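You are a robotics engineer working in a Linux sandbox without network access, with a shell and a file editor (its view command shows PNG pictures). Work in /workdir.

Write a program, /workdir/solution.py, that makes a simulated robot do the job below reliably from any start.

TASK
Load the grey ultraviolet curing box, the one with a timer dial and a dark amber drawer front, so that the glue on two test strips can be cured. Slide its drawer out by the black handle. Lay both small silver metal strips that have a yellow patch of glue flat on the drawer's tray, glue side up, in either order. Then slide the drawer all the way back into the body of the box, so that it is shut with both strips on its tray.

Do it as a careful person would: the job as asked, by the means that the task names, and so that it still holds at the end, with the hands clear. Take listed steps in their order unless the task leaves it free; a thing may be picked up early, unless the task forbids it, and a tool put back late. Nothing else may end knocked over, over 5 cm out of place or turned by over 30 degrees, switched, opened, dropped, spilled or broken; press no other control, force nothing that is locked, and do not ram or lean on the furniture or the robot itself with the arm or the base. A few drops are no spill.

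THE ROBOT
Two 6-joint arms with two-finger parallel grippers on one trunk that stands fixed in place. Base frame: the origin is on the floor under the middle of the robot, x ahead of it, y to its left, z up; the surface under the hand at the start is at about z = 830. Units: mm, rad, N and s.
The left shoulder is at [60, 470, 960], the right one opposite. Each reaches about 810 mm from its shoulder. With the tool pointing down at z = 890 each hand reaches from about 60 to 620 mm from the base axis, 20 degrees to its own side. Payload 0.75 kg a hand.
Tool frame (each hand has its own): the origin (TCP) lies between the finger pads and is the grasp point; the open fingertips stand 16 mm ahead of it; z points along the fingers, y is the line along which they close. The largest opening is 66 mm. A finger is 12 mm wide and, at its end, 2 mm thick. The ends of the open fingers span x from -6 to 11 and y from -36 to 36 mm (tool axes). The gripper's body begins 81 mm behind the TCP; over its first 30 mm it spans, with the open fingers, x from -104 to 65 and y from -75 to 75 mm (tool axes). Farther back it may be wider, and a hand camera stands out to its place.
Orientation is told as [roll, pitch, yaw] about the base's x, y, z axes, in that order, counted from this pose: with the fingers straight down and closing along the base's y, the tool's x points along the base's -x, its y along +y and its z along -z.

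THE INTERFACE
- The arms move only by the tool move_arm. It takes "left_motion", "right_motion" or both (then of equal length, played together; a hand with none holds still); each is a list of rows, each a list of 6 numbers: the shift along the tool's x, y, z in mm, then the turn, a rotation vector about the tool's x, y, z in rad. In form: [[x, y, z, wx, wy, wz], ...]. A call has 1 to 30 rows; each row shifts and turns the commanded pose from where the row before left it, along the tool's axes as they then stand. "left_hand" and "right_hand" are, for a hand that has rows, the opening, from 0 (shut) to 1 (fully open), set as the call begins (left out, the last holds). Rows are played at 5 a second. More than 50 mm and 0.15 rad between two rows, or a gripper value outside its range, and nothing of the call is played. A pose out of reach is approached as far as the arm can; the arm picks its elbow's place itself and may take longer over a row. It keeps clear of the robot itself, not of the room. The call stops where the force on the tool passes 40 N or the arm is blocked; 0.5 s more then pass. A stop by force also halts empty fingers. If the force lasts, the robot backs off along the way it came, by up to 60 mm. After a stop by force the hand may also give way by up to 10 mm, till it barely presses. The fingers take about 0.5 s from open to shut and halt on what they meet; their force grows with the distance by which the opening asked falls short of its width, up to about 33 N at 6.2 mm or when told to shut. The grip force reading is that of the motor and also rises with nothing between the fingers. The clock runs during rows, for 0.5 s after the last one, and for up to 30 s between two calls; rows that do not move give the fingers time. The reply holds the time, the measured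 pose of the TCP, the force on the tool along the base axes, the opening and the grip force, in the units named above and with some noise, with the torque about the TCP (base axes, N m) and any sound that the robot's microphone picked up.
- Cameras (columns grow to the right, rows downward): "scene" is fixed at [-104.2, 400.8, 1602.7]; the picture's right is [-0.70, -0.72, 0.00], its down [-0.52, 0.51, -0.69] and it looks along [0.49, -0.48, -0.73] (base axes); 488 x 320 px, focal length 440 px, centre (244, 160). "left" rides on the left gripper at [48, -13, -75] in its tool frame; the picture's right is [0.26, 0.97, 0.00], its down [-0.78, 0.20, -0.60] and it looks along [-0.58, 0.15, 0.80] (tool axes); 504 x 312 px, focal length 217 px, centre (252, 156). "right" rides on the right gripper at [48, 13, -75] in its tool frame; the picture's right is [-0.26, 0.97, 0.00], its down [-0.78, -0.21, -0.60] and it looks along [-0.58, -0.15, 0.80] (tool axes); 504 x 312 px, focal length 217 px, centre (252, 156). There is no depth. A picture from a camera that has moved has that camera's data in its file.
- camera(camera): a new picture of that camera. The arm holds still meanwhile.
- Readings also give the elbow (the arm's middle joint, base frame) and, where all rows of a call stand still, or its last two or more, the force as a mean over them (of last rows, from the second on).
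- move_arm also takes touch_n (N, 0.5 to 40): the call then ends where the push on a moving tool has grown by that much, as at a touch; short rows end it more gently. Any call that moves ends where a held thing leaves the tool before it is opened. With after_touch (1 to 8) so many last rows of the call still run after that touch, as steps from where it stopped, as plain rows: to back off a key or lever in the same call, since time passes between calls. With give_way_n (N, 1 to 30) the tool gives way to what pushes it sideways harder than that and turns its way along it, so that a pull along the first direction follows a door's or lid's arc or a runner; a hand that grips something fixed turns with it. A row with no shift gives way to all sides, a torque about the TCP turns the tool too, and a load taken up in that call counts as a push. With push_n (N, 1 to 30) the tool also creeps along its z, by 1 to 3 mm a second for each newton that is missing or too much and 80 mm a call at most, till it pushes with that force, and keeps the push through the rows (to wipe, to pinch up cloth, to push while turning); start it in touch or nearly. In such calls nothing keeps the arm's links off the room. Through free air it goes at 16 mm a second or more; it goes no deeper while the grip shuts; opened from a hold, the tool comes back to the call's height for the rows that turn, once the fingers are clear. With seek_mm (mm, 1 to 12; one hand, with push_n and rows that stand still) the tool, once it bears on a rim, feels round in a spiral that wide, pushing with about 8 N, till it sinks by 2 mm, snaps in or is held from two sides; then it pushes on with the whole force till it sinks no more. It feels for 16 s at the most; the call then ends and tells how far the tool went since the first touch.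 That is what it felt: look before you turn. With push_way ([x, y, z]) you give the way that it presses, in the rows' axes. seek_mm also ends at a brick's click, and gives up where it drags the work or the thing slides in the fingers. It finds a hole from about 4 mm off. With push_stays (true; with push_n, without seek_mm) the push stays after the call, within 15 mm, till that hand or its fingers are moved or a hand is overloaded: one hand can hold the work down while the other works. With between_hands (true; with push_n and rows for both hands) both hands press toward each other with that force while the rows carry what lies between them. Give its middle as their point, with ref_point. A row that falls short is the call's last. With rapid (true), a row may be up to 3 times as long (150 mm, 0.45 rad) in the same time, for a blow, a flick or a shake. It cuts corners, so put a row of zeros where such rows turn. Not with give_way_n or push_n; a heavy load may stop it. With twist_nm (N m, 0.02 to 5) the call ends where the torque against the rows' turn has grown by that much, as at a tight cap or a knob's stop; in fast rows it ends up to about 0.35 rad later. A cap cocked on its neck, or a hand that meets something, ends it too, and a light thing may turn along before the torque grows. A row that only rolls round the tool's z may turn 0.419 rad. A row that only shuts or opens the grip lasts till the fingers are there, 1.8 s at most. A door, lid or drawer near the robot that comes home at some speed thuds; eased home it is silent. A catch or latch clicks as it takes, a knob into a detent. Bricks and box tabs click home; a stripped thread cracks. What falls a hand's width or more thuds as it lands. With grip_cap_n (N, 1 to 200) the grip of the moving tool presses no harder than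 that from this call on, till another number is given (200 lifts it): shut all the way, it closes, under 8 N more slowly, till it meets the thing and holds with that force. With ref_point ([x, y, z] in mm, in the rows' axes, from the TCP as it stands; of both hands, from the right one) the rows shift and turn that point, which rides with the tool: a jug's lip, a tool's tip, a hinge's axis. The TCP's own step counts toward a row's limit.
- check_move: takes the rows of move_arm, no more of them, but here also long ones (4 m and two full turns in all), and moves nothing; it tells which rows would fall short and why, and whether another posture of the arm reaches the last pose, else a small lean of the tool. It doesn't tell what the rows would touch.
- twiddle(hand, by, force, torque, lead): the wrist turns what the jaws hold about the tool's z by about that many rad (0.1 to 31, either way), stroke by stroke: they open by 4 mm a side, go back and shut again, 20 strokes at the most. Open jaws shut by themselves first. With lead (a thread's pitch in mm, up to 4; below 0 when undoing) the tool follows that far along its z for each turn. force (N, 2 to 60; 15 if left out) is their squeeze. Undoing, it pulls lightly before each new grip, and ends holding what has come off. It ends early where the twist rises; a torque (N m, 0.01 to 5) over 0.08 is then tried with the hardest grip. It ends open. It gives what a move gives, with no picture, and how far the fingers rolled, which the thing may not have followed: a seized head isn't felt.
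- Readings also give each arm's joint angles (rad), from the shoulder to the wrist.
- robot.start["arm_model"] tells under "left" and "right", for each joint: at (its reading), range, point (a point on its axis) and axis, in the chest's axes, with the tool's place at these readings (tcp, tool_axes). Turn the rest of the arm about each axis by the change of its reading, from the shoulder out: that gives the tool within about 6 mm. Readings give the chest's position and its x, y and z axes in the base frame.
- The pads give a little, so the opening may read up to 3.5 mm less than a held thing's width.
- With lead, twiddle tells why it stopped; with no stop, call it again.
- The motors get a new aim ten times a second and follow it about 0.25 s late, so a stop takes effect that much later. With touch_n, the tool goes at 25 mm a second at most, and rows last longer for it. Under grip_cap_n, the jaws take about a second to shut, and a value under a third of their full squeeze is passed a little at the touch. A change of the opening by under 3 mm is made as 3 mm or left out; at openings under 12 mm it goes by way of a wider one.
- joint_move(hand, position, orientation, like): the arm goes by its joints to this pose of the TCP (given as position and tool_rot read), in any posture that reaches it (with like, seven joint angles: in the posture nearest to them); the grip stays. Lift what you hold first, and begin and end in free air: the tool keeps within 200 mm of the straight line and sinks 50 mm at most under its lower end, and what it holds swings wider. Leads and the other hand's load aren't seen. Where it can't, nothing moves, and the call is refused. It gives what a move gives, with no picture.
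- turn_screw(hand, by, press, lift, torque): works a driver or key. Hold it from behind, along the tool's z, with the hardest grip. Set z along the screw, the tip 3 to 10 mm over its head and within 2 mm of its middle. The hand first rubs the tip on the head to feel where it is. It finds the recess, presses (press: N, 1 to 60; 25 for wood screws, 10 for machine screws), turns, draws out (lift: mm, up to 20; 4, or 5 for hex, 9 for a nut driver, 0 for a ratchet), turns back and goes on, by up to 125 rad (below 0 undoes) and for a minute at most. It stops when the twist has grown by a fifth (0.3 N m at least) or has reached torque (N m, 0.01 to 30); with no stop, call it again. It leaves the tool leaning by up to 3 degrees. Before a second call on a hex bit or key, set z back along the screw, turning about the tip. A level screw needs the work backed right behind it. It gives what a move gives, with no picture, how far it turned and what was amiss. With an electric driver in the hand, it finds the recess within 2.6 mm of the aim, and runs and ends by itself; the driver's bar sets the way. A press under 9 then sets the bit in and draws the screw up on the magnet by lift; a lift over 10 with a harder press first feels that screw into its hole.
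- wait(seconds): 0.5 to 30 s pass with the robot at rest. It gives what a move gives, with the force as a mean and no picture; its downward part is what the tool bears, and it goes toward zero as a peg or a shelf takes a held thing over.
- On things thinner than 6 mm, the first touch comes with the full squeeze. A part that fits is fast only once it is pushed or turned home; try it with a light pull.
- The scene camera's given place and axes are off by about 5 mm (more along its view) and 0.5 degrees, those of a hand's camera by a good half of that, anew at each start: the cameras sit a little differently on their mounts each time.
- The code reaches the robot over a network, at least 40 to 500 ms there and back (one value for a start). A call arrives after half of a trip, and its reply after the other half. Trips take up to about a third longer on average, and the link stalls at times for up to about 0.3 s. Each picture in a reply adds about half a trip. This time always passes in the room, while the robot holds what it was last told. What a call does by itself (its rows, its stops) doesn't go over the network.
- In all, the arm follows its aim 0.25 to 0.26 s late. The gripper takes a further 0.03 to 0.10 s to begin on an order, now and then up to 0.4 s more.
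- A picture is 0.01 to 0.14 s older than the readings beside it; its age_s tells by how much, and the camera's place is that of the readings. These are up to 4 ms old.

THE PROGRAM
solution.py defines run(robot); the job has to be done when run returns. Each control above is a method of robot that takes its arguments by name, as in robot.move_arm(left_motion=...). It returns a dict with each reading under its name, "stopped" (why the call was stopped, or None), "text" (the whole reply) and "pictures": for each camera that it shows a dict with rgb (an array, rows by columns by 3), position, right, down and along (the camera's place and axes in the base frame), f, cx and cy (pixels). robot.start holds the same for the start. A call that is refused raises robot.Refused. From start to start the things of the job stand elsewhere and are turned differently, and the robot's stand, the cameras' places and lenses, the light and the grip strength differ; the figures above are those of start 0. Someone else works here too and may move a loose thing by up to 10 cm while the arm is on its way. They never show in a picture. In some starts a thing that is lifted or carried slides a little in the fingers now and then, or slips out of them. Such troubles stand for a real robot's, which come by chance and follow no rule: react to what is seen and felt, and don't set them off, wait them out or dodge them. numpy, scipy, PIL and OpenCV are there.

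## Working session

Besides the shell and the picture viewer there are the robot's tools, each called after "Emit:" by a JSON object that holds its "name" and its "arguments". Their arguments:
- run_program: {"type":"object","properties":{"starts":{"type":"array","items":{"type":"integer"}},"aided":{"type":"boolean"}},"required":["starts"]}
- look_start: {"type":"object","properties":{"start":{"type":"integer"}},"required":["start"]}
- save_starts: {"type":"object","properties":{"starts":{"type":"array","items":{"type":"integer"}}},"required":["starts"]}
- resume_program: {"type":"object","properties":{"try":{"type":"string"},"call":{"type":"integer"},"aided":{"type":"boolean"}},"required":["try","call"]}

Start 0 reads:
clock: 0.0
left_position: [308.5, 283.1, 1134.6]
left_tool_rot: [0.005, 0.006, 0.0]
left_contact_force: [0.3, 0.1, -0.7]
left_wrist_torque: [-0.03, -0.01, 0.0]
left_width: 65.9
left_grasp_force: 0.1
left_joint angles: [0.644, -0.129, 0.0, 1.466, 0.0, 1.812, 0.644]
left_elbow: [76.1, 458.1, 1264.9]
right_position: [288.5, -30.1, 1049.3]
right_tool_rot: [-0.012, 0.005, 0.002]
right_contact_force: [0.9, 0.5, 0.5]
right_wrist_torque: [-0.07, 0.05, 0.02]
right_width: 65.9
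right_grasp_force: 0.0
right_joint angles: [1.093, 0.538, 0.0, 0.827, 0.0, 1.791, 1.091]
right_elbow: [154.0, -288.0, 1186.9]
chest position: [0.1, 0.1, 960.0]
chest axes: [[1.0, 0.0, 0.0], [0.0, 1.0, 0.0], [0.0, 0.0, 1.0]]
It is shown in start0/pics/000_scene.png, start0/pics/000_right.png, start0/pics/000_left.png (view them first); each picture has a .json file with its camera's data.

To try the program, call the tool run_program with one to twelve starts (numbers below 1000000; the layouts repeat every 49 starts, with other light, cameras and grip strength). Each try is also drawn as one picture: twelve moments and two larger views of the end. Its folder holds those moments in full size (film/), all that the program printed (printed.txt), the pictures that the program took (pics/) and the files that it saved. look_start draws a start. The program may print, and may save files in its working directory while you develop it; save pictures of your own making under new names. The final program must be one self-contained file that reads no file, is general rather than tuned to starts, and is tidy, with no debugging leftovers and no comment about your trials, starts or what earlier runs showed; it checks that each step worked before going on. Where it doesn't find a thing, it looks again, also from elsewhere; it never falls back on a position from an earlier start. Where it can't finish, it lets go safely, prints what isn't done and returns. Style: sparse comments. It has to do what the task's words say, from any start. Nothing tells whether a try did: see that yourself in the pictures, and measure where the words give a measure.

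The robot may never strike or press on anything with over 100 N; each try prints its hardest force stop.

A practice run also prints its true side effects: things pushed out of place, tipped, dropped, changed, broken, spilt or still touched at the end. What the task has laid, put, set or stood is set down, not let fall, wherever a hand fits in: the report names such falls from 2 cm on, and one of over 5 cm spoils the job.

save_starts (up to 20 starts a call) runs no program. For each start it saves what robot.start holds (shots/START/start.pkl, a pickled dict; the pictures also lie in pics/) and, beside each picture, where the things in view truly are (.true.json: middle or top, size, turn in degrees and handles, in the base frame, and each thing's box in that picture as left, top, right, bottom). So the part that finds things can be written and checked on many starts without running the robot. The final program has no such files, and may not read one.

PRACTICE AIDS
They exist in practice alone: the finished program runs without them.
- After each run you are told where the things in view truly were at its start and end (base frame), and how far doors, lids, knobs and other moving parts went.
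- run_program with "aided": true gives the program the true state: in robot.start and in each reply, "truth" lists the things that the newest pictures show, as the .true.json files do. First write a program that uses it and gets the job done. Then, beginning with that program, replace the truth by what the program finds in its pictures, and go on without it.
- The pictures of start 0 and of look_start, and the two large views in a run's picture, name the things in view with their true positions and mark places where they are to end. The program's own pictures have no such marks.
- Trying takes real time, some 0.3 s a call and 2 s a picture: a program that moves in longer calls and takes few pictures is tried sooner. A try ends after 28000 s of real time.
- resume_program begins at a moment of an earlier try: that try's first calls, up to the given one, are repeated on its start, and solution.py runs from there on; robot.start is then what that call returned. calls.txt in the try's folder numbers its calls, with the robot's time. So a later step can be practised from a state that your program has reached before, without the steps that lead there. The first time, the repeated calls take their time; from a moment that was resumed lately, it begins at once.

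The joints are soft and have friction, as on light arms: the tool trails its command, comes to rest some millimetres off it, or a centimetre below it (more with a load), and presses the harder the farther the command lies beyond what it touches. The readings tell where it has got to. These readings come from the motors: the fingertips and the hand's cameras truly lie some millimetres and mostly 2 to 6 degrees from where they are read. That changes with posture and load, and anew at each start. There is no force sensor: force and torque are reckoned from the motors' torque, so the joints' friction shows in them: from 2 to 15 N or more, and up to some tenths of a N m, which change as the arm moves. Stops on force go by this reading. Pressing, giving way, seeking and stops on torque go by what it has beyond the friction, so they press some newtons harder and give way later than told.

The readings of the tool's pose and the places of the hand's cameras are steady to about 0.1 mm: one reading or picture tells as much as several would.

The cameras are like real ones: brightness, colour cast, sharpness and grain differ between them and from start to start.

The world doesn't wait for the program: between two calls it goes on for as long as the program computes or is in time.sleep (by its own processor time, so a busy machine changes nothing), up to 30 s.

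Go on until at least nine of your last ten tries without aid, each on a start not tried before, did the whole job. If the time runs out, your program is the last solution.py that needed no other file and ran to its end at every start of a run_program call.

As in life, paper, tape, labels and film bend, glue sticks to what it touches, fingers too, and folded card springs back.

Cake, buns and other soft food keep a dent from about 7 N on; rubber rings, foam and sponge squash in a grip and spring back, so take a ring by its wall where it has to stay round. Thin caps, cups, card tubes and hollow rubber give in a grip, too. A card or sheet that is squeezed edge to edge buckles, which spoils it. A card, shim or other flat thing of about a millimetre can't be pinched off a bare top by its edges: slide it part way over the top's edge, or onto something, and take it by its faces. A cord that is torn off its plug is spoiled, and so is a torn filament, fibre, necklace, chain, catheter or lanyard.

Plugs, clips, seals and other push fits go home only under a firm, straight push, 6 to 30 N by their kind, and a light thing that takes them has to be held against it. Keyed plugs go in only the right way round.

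```bash
cd /workdir; ls -laR . | head -50; for f in start0/pics/*.json; do echo $f; cat $f; echo; done; nproc; free -g; python3 -c "import cv2, scipy, numpy; print(cv2.__version__, scipy.__version__, numpy.__version__)"
```

```text
.:
total 16
drwxr-xr-x  4 agent agent 4096 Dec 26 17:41 .
drwxr-xr-x 22 root  root  4096 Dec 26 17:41 ..
drwxr-xr-x  2 agent agent 4096 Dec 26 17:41 pics
drwxr-xr-x  3 agent agent 4096 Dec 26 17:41 start0

./pics:
total 8
drwxr-xr-x 2 agent agent 4096 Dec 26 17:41 .
drwxr-xr-x 4 agent agent 4096 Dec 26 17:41 ..

./start0:
total 12
drwxr-xr-x 3 agent agent 4096 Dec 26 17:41 .
drwxr-xr-x 4 agent agent 4096 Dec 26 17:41 ..
drwxr-xr-x 2 agent agent 4096 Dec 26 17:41 pics

./start0/pics:
total 692
drwxr-xr-x 2 agent agent   4096 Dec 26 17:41 .
drwxr-xr-x 3 agent agent   4096 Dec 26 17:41 ..
-rw-r--r-- 1 agent agent    192 Jan  1  1970 000_left.json
-rw-r--r-- 1 agent agent 241049 Jan  1  1970 000_left.png
-rw-r--r-- 1 agent agent    198 Jan  1  1970 000_right.json
-rw-r--r-- 1 agent agent 208899 Jan  1  1970 000_right.png
-rw-r--r-- 1 agent agent    198 Jan  1  1970 000_scene.json
-rw-r--r-- 1 agent agent 229694 Jan  1  1970 000_scene.png
start0/pics/000_left.json
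{"position": [260.8, 270.3, 1210.1], "right": [-0.256, 0.9667, 0.005], "down": [0.7784, 0.203, 0.594], "along": [0.5733, 0.1558, -0.8045], "f": 217.2, "cx": 252.0, "cy": 156.0, "age_s": 0.044}
start0/pics/000_right.json
{"position": [241.4, -16.9, 1123.5], "right": [0.2542, 0.9671, -0.0139], "down": [0.7789, -0.1962, 0.5956], "along": [0.5732, -0.1623, -0.8032], "f": 217.2, "cx": 252.0, "cy": 156.0, "age_s": 0.023}
start0/pics/000_scene.json
{"position": [-104.2, 400.8, 1602.7], "right": [-0.6968, -0.7173, 0.0], "down": [-0.5202, 0.5053, -0.6885], "along": [0.4939, -0.4797, -0.7252], "f": 439.6, "cx": 244.0, "cy": 160.0, "age_s": 0.117}
2
               total        used        free      shared  buff/cache   available
Mem:               3           0           3           0           0           3
Swap:              0           0           0
4.12.0 1.16.1 2.3.5
```

View /workdir/start0/pics/000_scene.png

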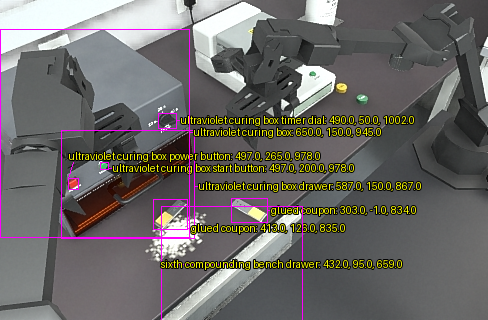

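View /workdir/start0/pics/000_right.png

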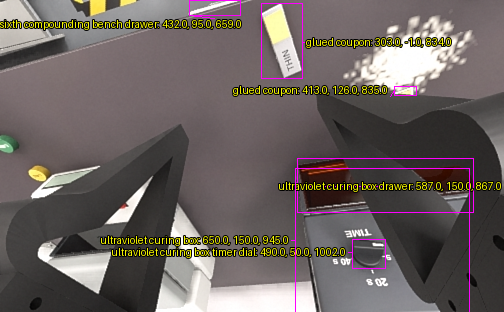

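View /workdir/start0/pics/000_left.png

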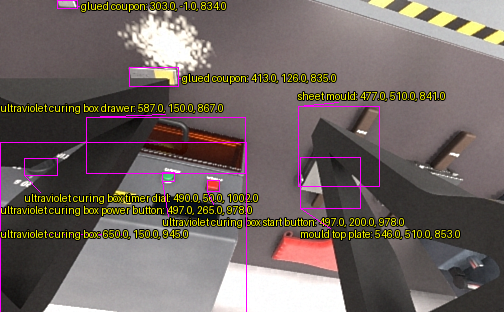

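Emit:
{"name": "save_starts", "arguments": {"starts": [0,1,2,3,4,5,6,7,8,9,10,11,12,13,14,15,16,17,18,19]}}

```text
shots/0: start.pkl, pics/000_scene.true.json, pics/000_right.true.json, pics/000_left.true.json
shots/1: start.pkl, pics/000_scene.true.json, pics/000_right.true.json, pics/000_left.true.json
shots/2: start.pkl, pics/000_scene.true.json, pics/000_right.true.json, pics/000_left.true.json
shots/3: start.pkl, pics/000_scene.true.json, pics/000_right.true.json, pics/000_left.true.json
shots/4: start.pkl, pics/000_scene.true.json, pics/000_right.true.json, pics/000_left.true.json
shots/5: start.pkl, pics/000_scene.true.json, pics/000_right.true.json, pics/000_left.true.json
shots/6: start.pkl, pics/000_scene.true.json, pics/000_right.true.json, pics/000_left.true.json
shots/7: start.pkl, pics/000_scene.true.json, pics/000_right.true.json, pics/000_left.true.json
shots/8: start.pkl, pics/000_scene.true.json, pics/000_right.true.json, pics/000_left.true.json
shots/9: start.pkl, pics/000_scene.true.json, pics/000_right.true.json, pics/000_left.true.json
shots/10: start.pkl, pics/000_scene.true.json, pics/000_right.true.json, pics/000_left.true.json
shots/11: start.pkl, pics/000_scene.true.json, pics/000_right.true.json, pics/000_left.true.json
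shots/12: start.pkl, pics/000_scene.true.json, pics/000_right.true.json, pics/000_left.true.json
shots/13: start.pkl, pics/000_scene.true.json, pics/000_right.true.json, pics/000_left.true.json
shots/14: start.pkl, pics/000_scene.true.json, pics/000_right.true.json, pics/000_left.true.json
shots/15: start.pkl, pics/000_scene.true.json, pics/000_right.true.json, pics/000_left.true.json
shots/16: start.pkl, pics/000_scene.true.json, pics/000_right.true.json, pics/000_left.true.json
shots/17: start.pkl, pics/000_scene.true.json, pics/000_right.true.json, pics/000_left.true.json
shots/18: start.pkl, pics/000_scene.true.json, pics/000_right.true.json, pics/000_left.true.json
shots/19: start.pkl, pics/000_scene.true.json, pics/000_right.true.json, pics/000_left.true.json
```

Emit:
{"name": "look_start", "arguments": {"start": 1}}

```text
clock: 0.0
left_position: [344.7, 285.9, 1107.1]
left_tool_rot: [0.005, 0.007, 0.0]
left_contact_force: [-0.7, -0.2, 1.0]
left_wrist_torque: [0.02, 0.01, 0.02]
left_width: 66.0
left_grasp_force: 0.1
left_joint angles: [0.574, -0.051, 0.0, 1.475, 0.0, 1.728, 0.574]
left_elbow: [97.0, 445.9, 1262.9]
right_position: [288.4, -33.1, 1048.5]
right_tool_rot: [-0.012, 0.007, 0.002]
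right_contact_force: [1.2, 1.4, 0.9]
right_wrist_torque: [-0.01, 0.02, -0.01]
right_width: 66.0
right_grasp_force: 0.1
right_joint angles: [1.089, 0.524, 0.0, 0.852, 0.0, 1.78, 1.087]
right_elbow: [153.0, -291.0, 1190.0]
chest position: [-0.1, 0.2, 960.1]
chest axes: [[1.0, 0.0, 0.0], [0.0, 1.0, 0.0], [0.0, 0.0, 1.0]]
pictures: runs/002_start1/pics/000_scene.png, runs/002_start1/pics/000_right.png, runs/002_start1/pics/000_left.png
```

```bash
cd /workdir; ls shots/0 shots/0/pics; cat shots/0/pics/000_scene.true.json; echo; cat shots/0/pics/000_left.true.json; echo; python3 -c "
import pickle
d=pickle.load(open('shots/0/start.pkl','rb'))
for k,v in d.items():
    if k=='pictures':
        for c,p in v.items(): print(c,{a:(b if a!='rgb' else b.shape) for a,b in p.items()})
    else: print(repr(k),repr(v))
"
```

```text
shots/0:
pics
start.pkl

shots/0/pics:
000_left.json
000_left.png
000_left.true.json
000_right.json
000_right.png
000_right.true.json
000_scene.json
000_scene.png
000_scene.true.json
{"time_s": 0.0, "things": [{"name": "ultraviolet curing box drawer", "centre": [587.0, 150.0, 867.0], "handles": [[460.0, 150.0, 890.0]], "moves": "slides", "axis": [-1.0, 0.0, 0.0], "now": 0.0, "shut_open": [0.0, 200.0], "box": [61, 130, 194, 238]}, {"name": "glued coupon", "centre": [303.0, -1.0, 834.0], "size": [80.0, 25.0, 8.0], "yaw": -169.0, "tilt": 0, "foot_top_z": [830.0, 838.0], "box": [231, 198, 267, 222]}, {"name": "glued coupon", "centre": [413.0, 126.0, 835.0], "size": [80.0, 25.0, 11.0], "yaw": 101.0, "tilt": 0, "foot_top_z": [830.0, 840.0], "box": [153, 199, 187, 229]}, {"name": "ultraviolet curing box timer dial", "centre": [490.0, 50.0, 1002.0], "handles": [[483.0, 50.0, 1002.0]], "moves": "turns", "axis": [1.0, 0.0, 0.0], "pivot": [500.0, 50.0, 1002.0], "now":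 0.0, "shut_open": [0.0, 160.0], "box": [158, 113, 176, 128]}, {"name": "ultraviolet curing box power button", "centre": [497.0, 265.0, 978.0], "handles": [[493.0, 265.0, 978.0]], "moves": "slides", "axis": [1.0, 0.0, 0.0], "now": -0.0, "shut_open": [0.0, 3.0], "box": [68, 178, 78, 189]}, {"name": "ultraviolet curing box start button", "centre": [497.0, 200.0, 978.0], "handles": [[493.0, 200.0, 978.0]], "moves": "slides", "axis": [1.0, 0.0, 0.0], "now": -0.0, "shut_open": [0.0, 3.0], "box": [100, 162, 108, 169]}, {"name": "ultraviolet curing box", "centre": [650.0, 150.0, 945.0], "size": [320.0, 300.0, 230.0], "yaw": -90.0, "tilt": 0, "foot_top_z": [830.0, 1060.0], "box": [0, 29, 189, 237]}, {"name": "sheet mould", "centre": [477.0, 510.0, 841.0], "size": [128.0, 214.0, 23.0], "yaw": -90.0, "tilt": 0, "foot_top_z": [830.0, 853.0], "handles": [[410.0, 510.0, 843.0]]}, {"name": "mould top plate", "centre": [546.0, 510.0, 853.0], "size": [116.0, 168.0, 14.0], "yaw": -90.0, "tilt": 0, "foot_top_z": [845.0, 860.0]}, {"name": "sixth compounding bench drawer", "centre": [432.0, 95.0, 659.0], "handles": [[251.0, 95.0, 748.0]], "moves": "slides", "axis": [-1.0, 0.0, 0.0], "now": 0.0, "shut_open": [0.0, 360.0], "box": [161, 206, 302, 320]}]}
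{"time_s": 0.0, "things": [{"name": "ultraviolet curing box drawer", "centre": [587.0, 150.0, 867.0], "handles": [[460.0, 150.0, 890.0]], "moves": "slides", "axis": [-1.0, 0.0, 0.0], "now": 0.0, "shut_open": [0.0, 200.0], "box": [86, 117, 245, 173]}, {"name": "glued coupon", "centre": [303.0, -1.0, 834.0], "size": [80.0, 25.0, 8.0], "yaw": -169.0, "tilt": 0, "foot_top_z": [830.0, 838.0], "box": [57, 0, 77, 8]}, {"name": "glued coupon", "centre": [413.0, 126.0, 835.0], "size": [80.0, 25.0, 11.0], "yaw": 101.0, "tilt": 0, "foot_top_z": [830.0, 840.0], "box": [129, 67, 178, 86]}, {"name": "ultraviolet curing box timer dial", "centre": [490.0, 50.0, 1002.0], "handles": [[483.0, 50.0, 1002.0]], "moves": "turns", "axis": [1.0, 0.0, 0.0], "pivot": [500.0, 50.0, 1002.0], "now": 0.0, "shut_open": [0.0, 160.0], "box": [24, 158, 57, 175]}, {"name": "ultraviolet curing box power button", "centre": [497.0, 265.0, 978.0], "handles": [[493.0, 265.0, 978.0]], "moves": "slides", "axis": [1.0, 0.0, 0.0], "now": -0.0, "shut_open": [0.0, 3.0], "box": [207, 180, 219, 191]}, {"name": "ultraviolet curing box start button", "centre": [497.0, 200.0, 978.0], "handles": [[493.0, 200.0, 978.0]], "moves": "slides", "axis": [1.0, 0.0, 0.0], "now": -0.0, "shut_open": [0.0, 3.0], "box": [162, 172, 174, 181]}, {"name": "ultraviolet curing box", "centre": [650.0, 150.0, 945.0], "size": [320.0, 300.0, 230.0], "yaw": -90.0, "tilt": 0, "foot_top_z": [830.0, 1060.0], "box": [0, 142, 246, 312]}, {"name": "sheet mould", "centre": [477.0, 510.0, 841.0], "size": [128.0, 214.0, 23.0], "yaw": -90.0, "tilt": 0, "foot_top_z": [830.0, 853.0], "handles": [[410.0, 510.0, 843.0]], "box": [298, 106, 379, 186]}, {"name": "mould top plate", "centre": [546.0, 510.0, 853.0], "size": [116.0, 168.0, 14.0], "yaw": -90.0, "tilt":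 0, "foot_top_z": [845.0, 860.0], "box": [300, 157, 360, 208]}, {"name": "sixth compounding bench drawer", "centre": [432.0, 95.0, 659.0], "handles": [[251.0, 95.0, 748.0]], "moves": "slides", "axis": [-1.0, 0.0, 0.0], "now": 0.0, "shut_open": [0.0, 360.0]}]}
'stopped' None
'text' 'clock: 0.0\nleft_position: [308.5, 283.1, 1134.6]\nleft_tool_rot: [0.005, 0.006, 0.0]\nleft_contact_force: [0.3, 0.1, -0.7]\nleft_wrist_torque: [-0.03, -0.01, 0.0]\nleft_width: 65.9\nleft_grasp_force: 0.1\nleft_joint angles: [0.644, -0.129, 0.0, 1.466, 0.0, 1.812, 0.644]\nleft_elbow: [76.1, 458.1, 1264.9]\nright_position: [288.5, -30.1, 1049.3]\nright_tool_rot: [-0.012, 0.005, 0.002]\nright_contact_force: [0.9, 0.5, 0.5]\nright_wrist_torque: [-0.07, 0.05, 0.02]\nright_width: 65.9\nright_grasp_force: 0.0\nright_joint angles: [1.093, 0.538, 0.0, 0.827, 0.0, 1.791, 1.091]\nright_elbow: [154.0, -288.0, 1186.9]\nchest position: [0.1, 0.1, 960.0]\nchest axes: [[1.0, 0.0, 0.0], [0.0, 1.0, 0.0], [0.0, 0.0, 1.0]]'
'clock' 0.0
'left_position' [308.5, 283.1, 1134.6]
'left_tool_rot' [0.005, 0.006, 0.0]
'left_contact_force' [0.3, 0.1, -0.7]
'left_wrist_torque' [-0.03, -0.01, 0.0]
'left_width' 65.9
'left_grasp_force' 0.1
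'left_joint angles' [0.644, -0.129, 0.0, 1.466, 0.0, 1.812, 0.644]
'left_elbow' [76.1, 458.1, 1264.9]
'right_position' [288.5, -30.1, 1049.3]
'right_tool_rot' [-0.012, 0.005, 0.002]
'right_contact_force' [0.9, 0.5, 0.5]
'right_wrist_torque' [-0.07, 0.05, 0.02]
'right_width' 65.9
'right_grasp_force' 0.0
'right_joint angles' [1.093, 0.538, 0.0, 0.827, 0.0, 1.791, 1.091]
'right_elbow' [154.0, -288.0, 1186.9]
'chest position' [0.1, 0.1, 960.0]
'chest axes' [[1.0, 0.0, 0.0], [0.0, 1.0, 0.0], [0.0, 0.0, 1.0]]
scene {'position': array([-104.2,  400.8, 1602.7]), 'right': array([-0.6968, -0.7173,  0.    ]), 'down': array([-0.5202,  0.5053, -0.6885]), 'along': array([ 0.4939, -0.4797, -0.7252]), 'f': 439.6, 'cx': 244.0, 'cy': 160.0, 'age_s': 0.117, 'rgb': (320, 488, 3)}
right {'position': array([ 241.4,  -16.9, 1123.5]), 'right': array([ 0.2542,  0.9671, -0.0139]), 'down': array([ 0.7789, -0.1962,  0.5956]), 'along': array([ 0.5732, -0.1623, -0.8032]), 'f': 217.2, 'cx': 252.0, 'cy': 156.0, 'age_s': 0.023, 'rgb': (312, 504, 3)}
left {'position': array([ 260.8,  270.3, 1210.1]), 'right': array([-0.256 ,  0.9667,  0.005 ]), 'down': array([0.7784, 0.203 , 0.594 ]), 'along': array([ 0.5733,  0.1558, -0.8045]), 'f': 217.2, 'cx': 252.0, 'cy': 156.0, 'age_s': 0.044, 'rgb': (312, 504, 3)}
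'arm_model' {'left': {'at': [0.6449, -0.12863, 0.0, 1.46695, -0.00035, 1.81165, 0.64315], 'range': [[-3.05433, 3.05433], [-1.81514, 1.22173], [0.0, 0.0], [0.03491, 3.10669], [-3.05433, 3.05433], [-1.8326, 2.19911], [-3.05433, 3.05433]], 'point': [[60.0, 470.0, -48.0], [60.0, 470.0, 0.0], [60.0, 470.0, 0.0], [76.4, 457.6, 305.2], [232.0, 340.7, 351.3], [309.7, 282.2, 374.3], [309.1, 282.7, 269.6]], 'axis': [[0.0, 0.0, -1.0], [0.6011, 0.7992, 0.0], [0.0, 0.0, 0.0], [0.6011, 0.7992, 0.0], [-0.7776, 0.5849, -0.2305], [0.601, 0.7992, 0.0004], [0.0064, -0.0053, 1.0]], 'slides': [False, False, False, False, False, False, False], 'tcp': [308.5, 283.2, 174.6], 'tool_axes': [[-1.0, 0.0008, 0.0056], [0.0009, 1.0, 0.0053], [-0.0056, 0.0053, -1.0]]}, 'right': {'at': [1.09188, 0.53739, 0.0, 0.82659, 0.00052, 1.79123, 1.09031], 'range': [[-3.05433, 3.05433], [-1.81514, 1.22173], [0.0, 0.0], [0.03491, 3.10669], [-3.05433, 3.05433], [-1.8326, 2.19911], [-3.05433, 3.05433]], 'point': [[60.0, -470.0, -48.1], [60.0, -470.0, 0.0], [60.0, -470.0, 0.0], [154.3, -288.3, 227.2], [244.5, -114.6, 268.3], [289.6, -27.7, 288.9], [288.9, -29.0, 184.1]], 'axis': [[0.0, 0.0, 1.0], [-0.8875, 0.4608, 0.0], [0.0, 0.0, 0.0], [-0.8875, 0.4608, 0.0], [0.451, 0.8686, 0.2054], [-0.8876, 0.4607, 0.0005], [-0.0067, -0.0118, -0.9999]], 'slides': [False, False, False, False, False, False, False], 'tcp': [288.4, -30.1, 89.1], 'tool_axes': [[-1.0, -0.0009, 0.0059], [-0.001, 0.9999, -0.0118], [-0.0059, -0.0118, -0.9999]]}}
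```

```bash
cd /workdir; mkdir -p tmp; cat > mont.py <<'E'
import sys, cv2, numpy as np
def mont(files, out, cols, scale=1.0, labels=None):
    ims=[]
    for i,f in enumerate(files):
        im=cv2.imread(f) if isinstance(f,str) else f
        im=cv2.resize(im,None,fx=scale,fy=scale,interpolation=cv2.INTER_CUBIC if scale>1 else cv2.INTER_AREA)
        cv2.putText(im,labels[i] if labels else (f[-28:] if isinstance(f,str) else str(i)),(3,14),0,0.45,(0,255,0),1)
        ims.append(im)
    h=max(i.shape[0] for i in ims); w=max(i.shape[1] for i in ims)
    rows=(len(ims)+cols-1)//cols
    M=np.zeros((rows*h,cols*w,3),np.uint8)
    for i,im in enumerate(ims):
        M[(i//cols)*h:(i//cols)*h+im.shape[0],(i%cols)*w:(i%cols)*w+im.shape[1]]=im
    cv2.imwrite(out,M)
if __name__=='__main__':
    mont(sys.argv[4:],sys.argv[1],int(sys.argv[2]),float(sys.argv[3]))
E
python3 mont.py tmp/m.png 4 1 $(for i in $(seq 0 11); do echo shots/$i/pics/000_scene.png; done)
python3 mont.py tmp/m2.png 1 3 shots/0/pics/000_scene.png
```

```text
(no output)
```

View /workdir/tmp/m.png

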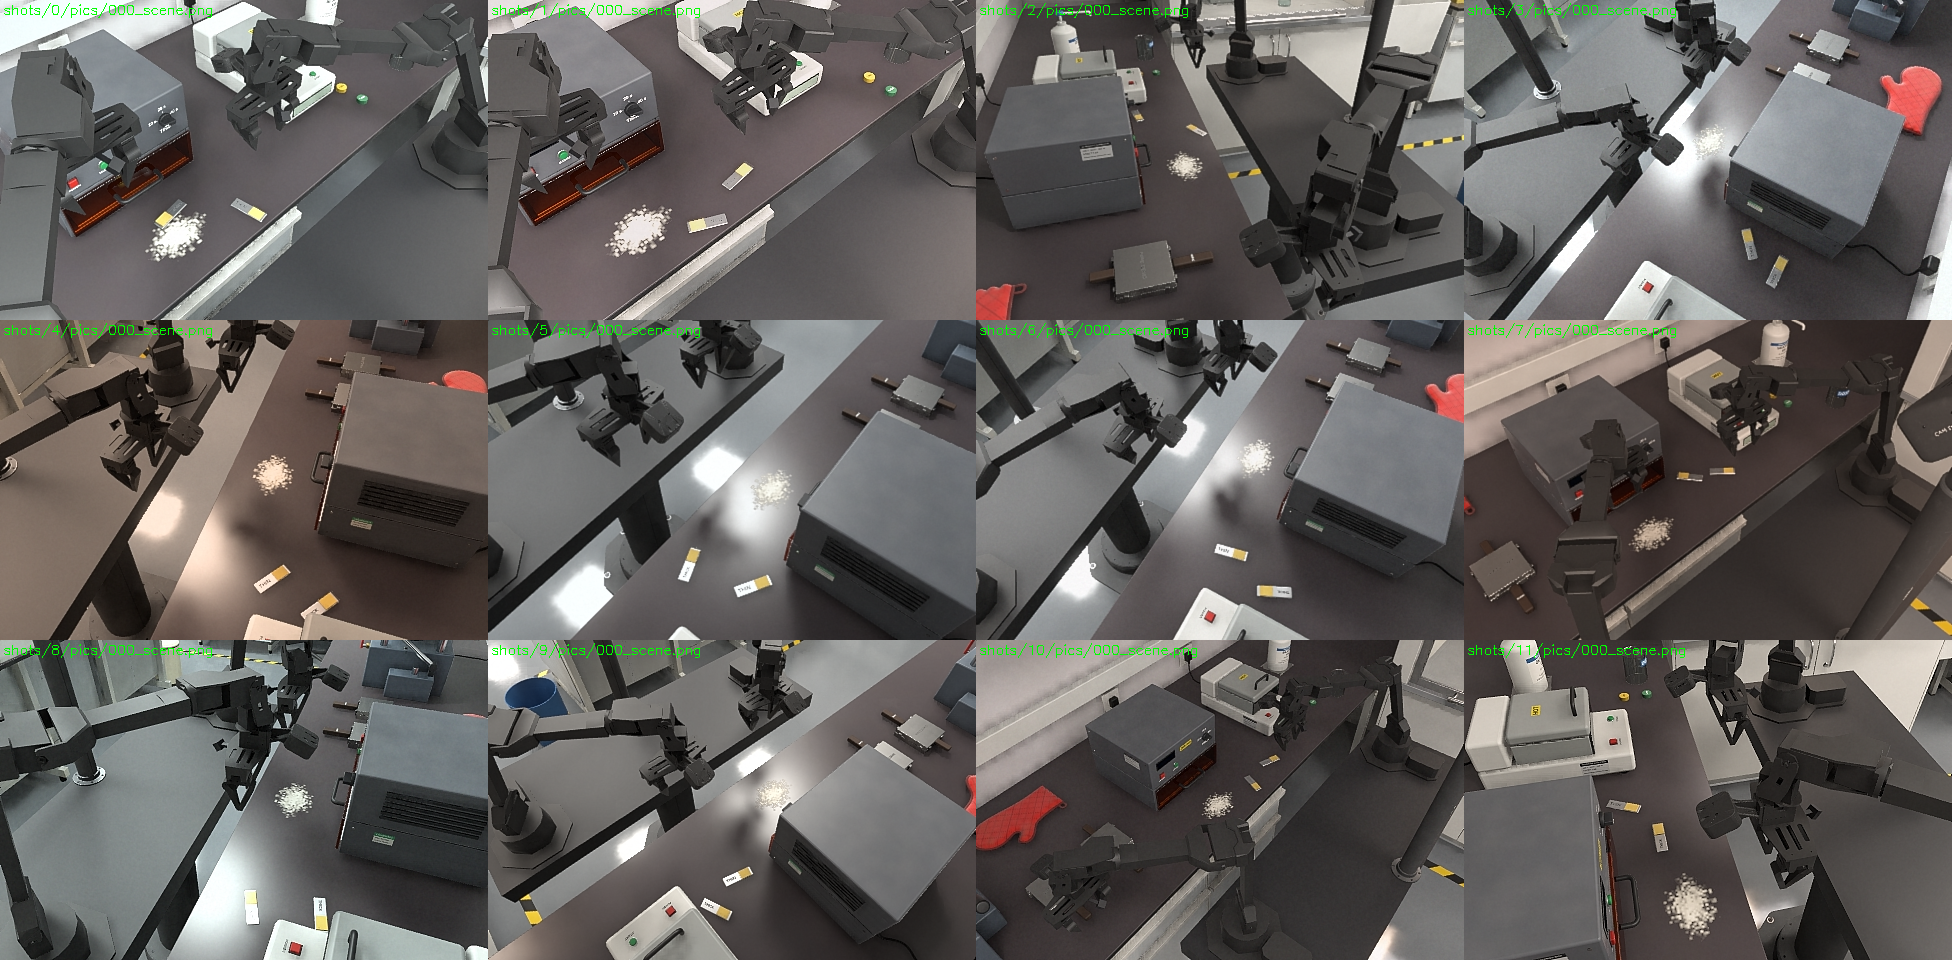

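View /workdir/tmp/m2.png

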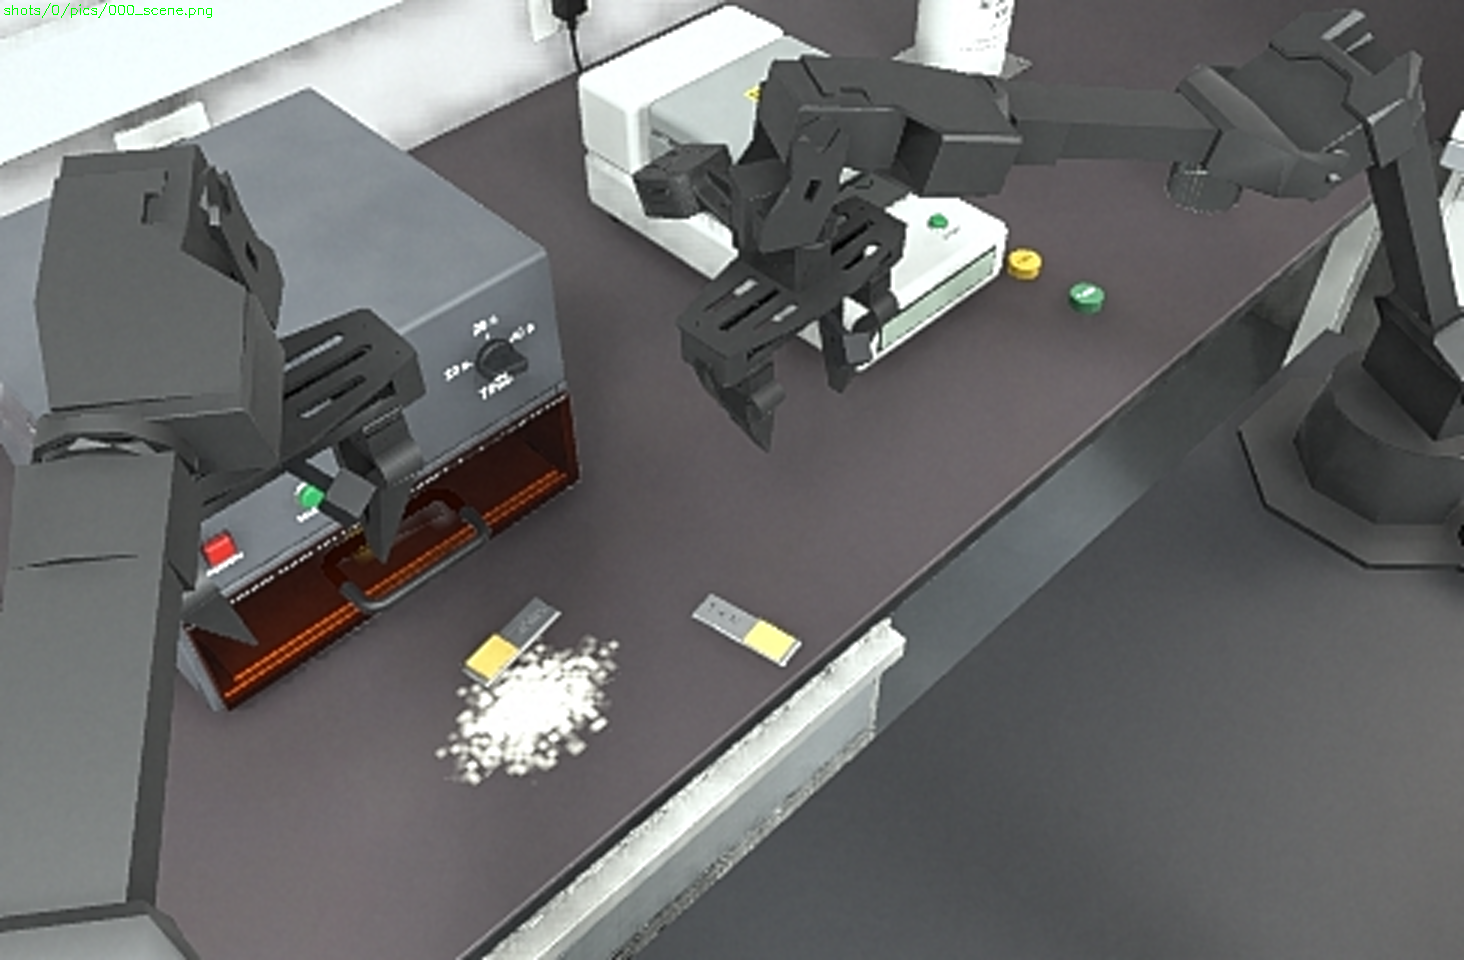

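Emit:
{"name": "save_starts", "arguments": {"starts": [20,21,22,23,24,25,26,27,28,29,30,31,32,33,34,35,36,37,38,39]}}

```text
shots/20: start.pkl, pics/000_scene.true.json, pics/000_right.true.json, pics/000_left.true.json
shots/21: start.pkl, pics/000_scene.true.json, pics/000_right.true.json, pics/000_left.true.json
shots/22: start.pkl, pics/000_scene.true.json, pics/000_right.true.json, pics/000_left.true.json
shots/23: start.pkl, pics/000_scene.true.json, pics/000_right.true.json, pics/000_left.true.json
shots/24: start.pkl, pics/000_scene.true.json, pics/000_right.true.json, pics/000_left.true.json
shots/25: start.pkl, pics/000_scene.true.json, pics/000_right.true.json, pics/000_left.true.json
shots/26: start.pkl, pics/000_scene.true.json, pics/000_right.true.json, pics/000_left.true.json
shots/27: start.pkl, pics/000_scene.true.json, pics/000_right.true.json, pics/000_left.true.json
shots/28: start.pkl, pics/000_scene.true.json, pics/000_right.true.json, pics/000_left.true.json
shots/29: start.pkl, pics/000_scene.true.json, pics/000_right.true.json, pics/000_left.true.json
shots/30: start.pkl, pics/000_scene.true.json, pics/000_right.true.json, pics/000_left.true.json
shots/31: start.pkl, pics/000_scene.true.json, pics/000_right.true.json, pics/000_left.true.json
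shots/32: start.pkl, pics/000_scene.true.json, pics/000_right.true.json, pics/000_left.true.json
shots/33: start.pkl, pics/000_scene.true.json, pics/000_right.true.json, pics/000_left.true.json
shots/34: start.pkl, pics/000_scene.true.json, pics/000_right.true.json, pics/000_left.true.json
shots/35: start.pkl, pics/000_scene.true.json, pics/000_right.true.json, pics/000_left.true.json
shots/36: start.pkl, pics/000_scene.true.json, pics/000_right.true.json, pics/000_left.true.json
shots/37: start.pkl, pics/000_scene.true.json, pics/000_right.true.json, pics/000_left.true.json
shots/38: start.pkl, pics/000_scene.true.json, pics/000_right.true.json, pics/000_left.true.json
shots/39: start.pkl, pics/000_scene.true.json, pics/000_right.true.json, pics/000_left.true.json
```

Emit:
{"name": "save_starts", "arguments": {"starts": [40,41,42,43,44,45,46,47,48,49,50,51,52,53,54,55,56,57,58,59]}}

```text
shots/40: start.pkl, pics/000_scene.true.json, pics/000_right.true.json, pics/000_left.true.json
shots/41: start.pkl, pics/000_scene.true.json, pics/000_right.true.json, pics/000_left.true.json
shots/42: start.pkl, pics/000_scene.true.json, pics/000_right.true.json, pics/000_left.true.json
shots/43: start.pkl, pics/000_scene.true.json, pics/000_right.true.json, pics/000_left.true.json
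shots/44: start.pkl, pics/000_scene.true.json, pics/000_right.true.json, pics/000_left.true.json
shots/45: start.pkl, pics/000_scene.true.json, pics/000_right.true.json, pics/000_left.true.json
shots/46: start.pkl, pics/000_scene.true.json, pics/000_right.true.json, pics/000_left.true.json
shots/47: start.pkl, pics/000_scene.true.json, pics/000_right.true.json, pics/000_left.true.json
shots/48: start.pkl, pics/000_scene.true.json, pics/000_right.true.json, pics/000_left.true.json
shots/49: start.pkl, pics/000_scene.true.json, pics/000_right.true.json, pics/000_left.true.json
shots/50: start.pkl, pics/000_scene.true.json, pics/000_right.true.json, pics/000_left.true.json
shots/51: start.pkl, pics/000_scene.true.json, pics/000_right.true.json, pics/000_left.true.json
shots/52: start.pkl, pics/000_scene.true.json, pics/000_right.true.json, pics/000_left.true.json
shots/53: start.pkl, pics/000_scene.true.json, pics/000_right.true.json, pics/000_left.true.json
shots/54: start.pkl, pics/000_scene.true.json, pics/000_right.true.json, pics/000_left.true.json
shots/55: start.pkl, pics/000_scene.true.json, pics/000_right.true.json, pics/000_left.true.json
shots/56: start.pkl, pics/000_scene.true.json, pics/000_right.true.json, pics/000_left.true.json
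shots/57: start.pkl, pics/000_scene.true.json, pics/000_right.true.json, pics/000_left.true.json
shots/58: start.pkl, pics/000_scene.true.json, pics/000_right.true.json, pics/000_left.true.json
shots/59: start.pkl, pics/000_scene.true.json, pics/000_right.true.json, pics/000_left.true.json
```

```bash
cd /workdir; cat > tab.py <<'E'
import json, pickle, sys, numpy as np, os
def truth(s):
    T={}
    cs=[]
    for c in ('scene','left','right'):
        for t in json.load(open(f'shots/{s}/pics/000_{c}.true.json'))['things']:
            if t['name']=='glued coupon':
                if not any(np.allclose(t['centre'],u['centre']) for u in cs): cs.append(t)
            else: T[t['name']]=t
    T['coupons']=cs
    return T
if __name__=='__main__':
  for s in range(60):
    d=pickle.load(open(f'shots/{s}/start.pkl','rb'))
    T=truth(s)
    b=T.get('ultraviolet curing box'); dr=T.get('ultraviolet curing box drawer')
    print(s,'box',b['centre'],b['yaw'],'h',dr and dr['handles'][0],dr and dr['now'],'|',[(c['centre'],c['yaw'],c['size'][2]) for c in T['coupons']],'L',np.round(d['left_position']),'R',np.round(d['right_position']), np.round(d['arm_model']['left']['point'][1]))
E
python3 tab.py
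```

```text
0 box [650.0, 150.0, 945.0] -90.0 h [460.0, 150.0, 890.0] 0.0 | [([303.0, -1.0, 834.0], -169.0, 8.0), ([413.0, 126.0, 835.0], 101.0, 11.0)] L [ 308.  283. 1135.] R [ 288.  -30. 1049.] [ 60. 470.   0.]
1 box [650.0, 200.0, 945.0] -90.0 h [460.0, 200.0, 890.0] 0.0 | [([286.0, 87.0, 834.0], 66.0, 8.0), ([336.0, -38.0, 835.0], -81.0, 11.0)] L [ 345.  286. 1107.] R [ 288.  -33. 1048.] [ 60. 470.   0.]Traceback (most recent call last):
  File "/workdir/tab.py", line 17, in <module>
    print(s,'box',b['centre'],b['yaw'],'h',dr and dr['handles'][0],dr and dr['now'],'|',[(c['centre'],c['yaw'],c['size'][2]) for c in T['coupons']],'L',np.round(d['left_position']),'R',np.round(d['right_position']), np.round(d['arm_model']['left']['point'][1]))
                  ~^^^^^^^^^^
TypeError: 'NoneType' object is not subscriptable
```

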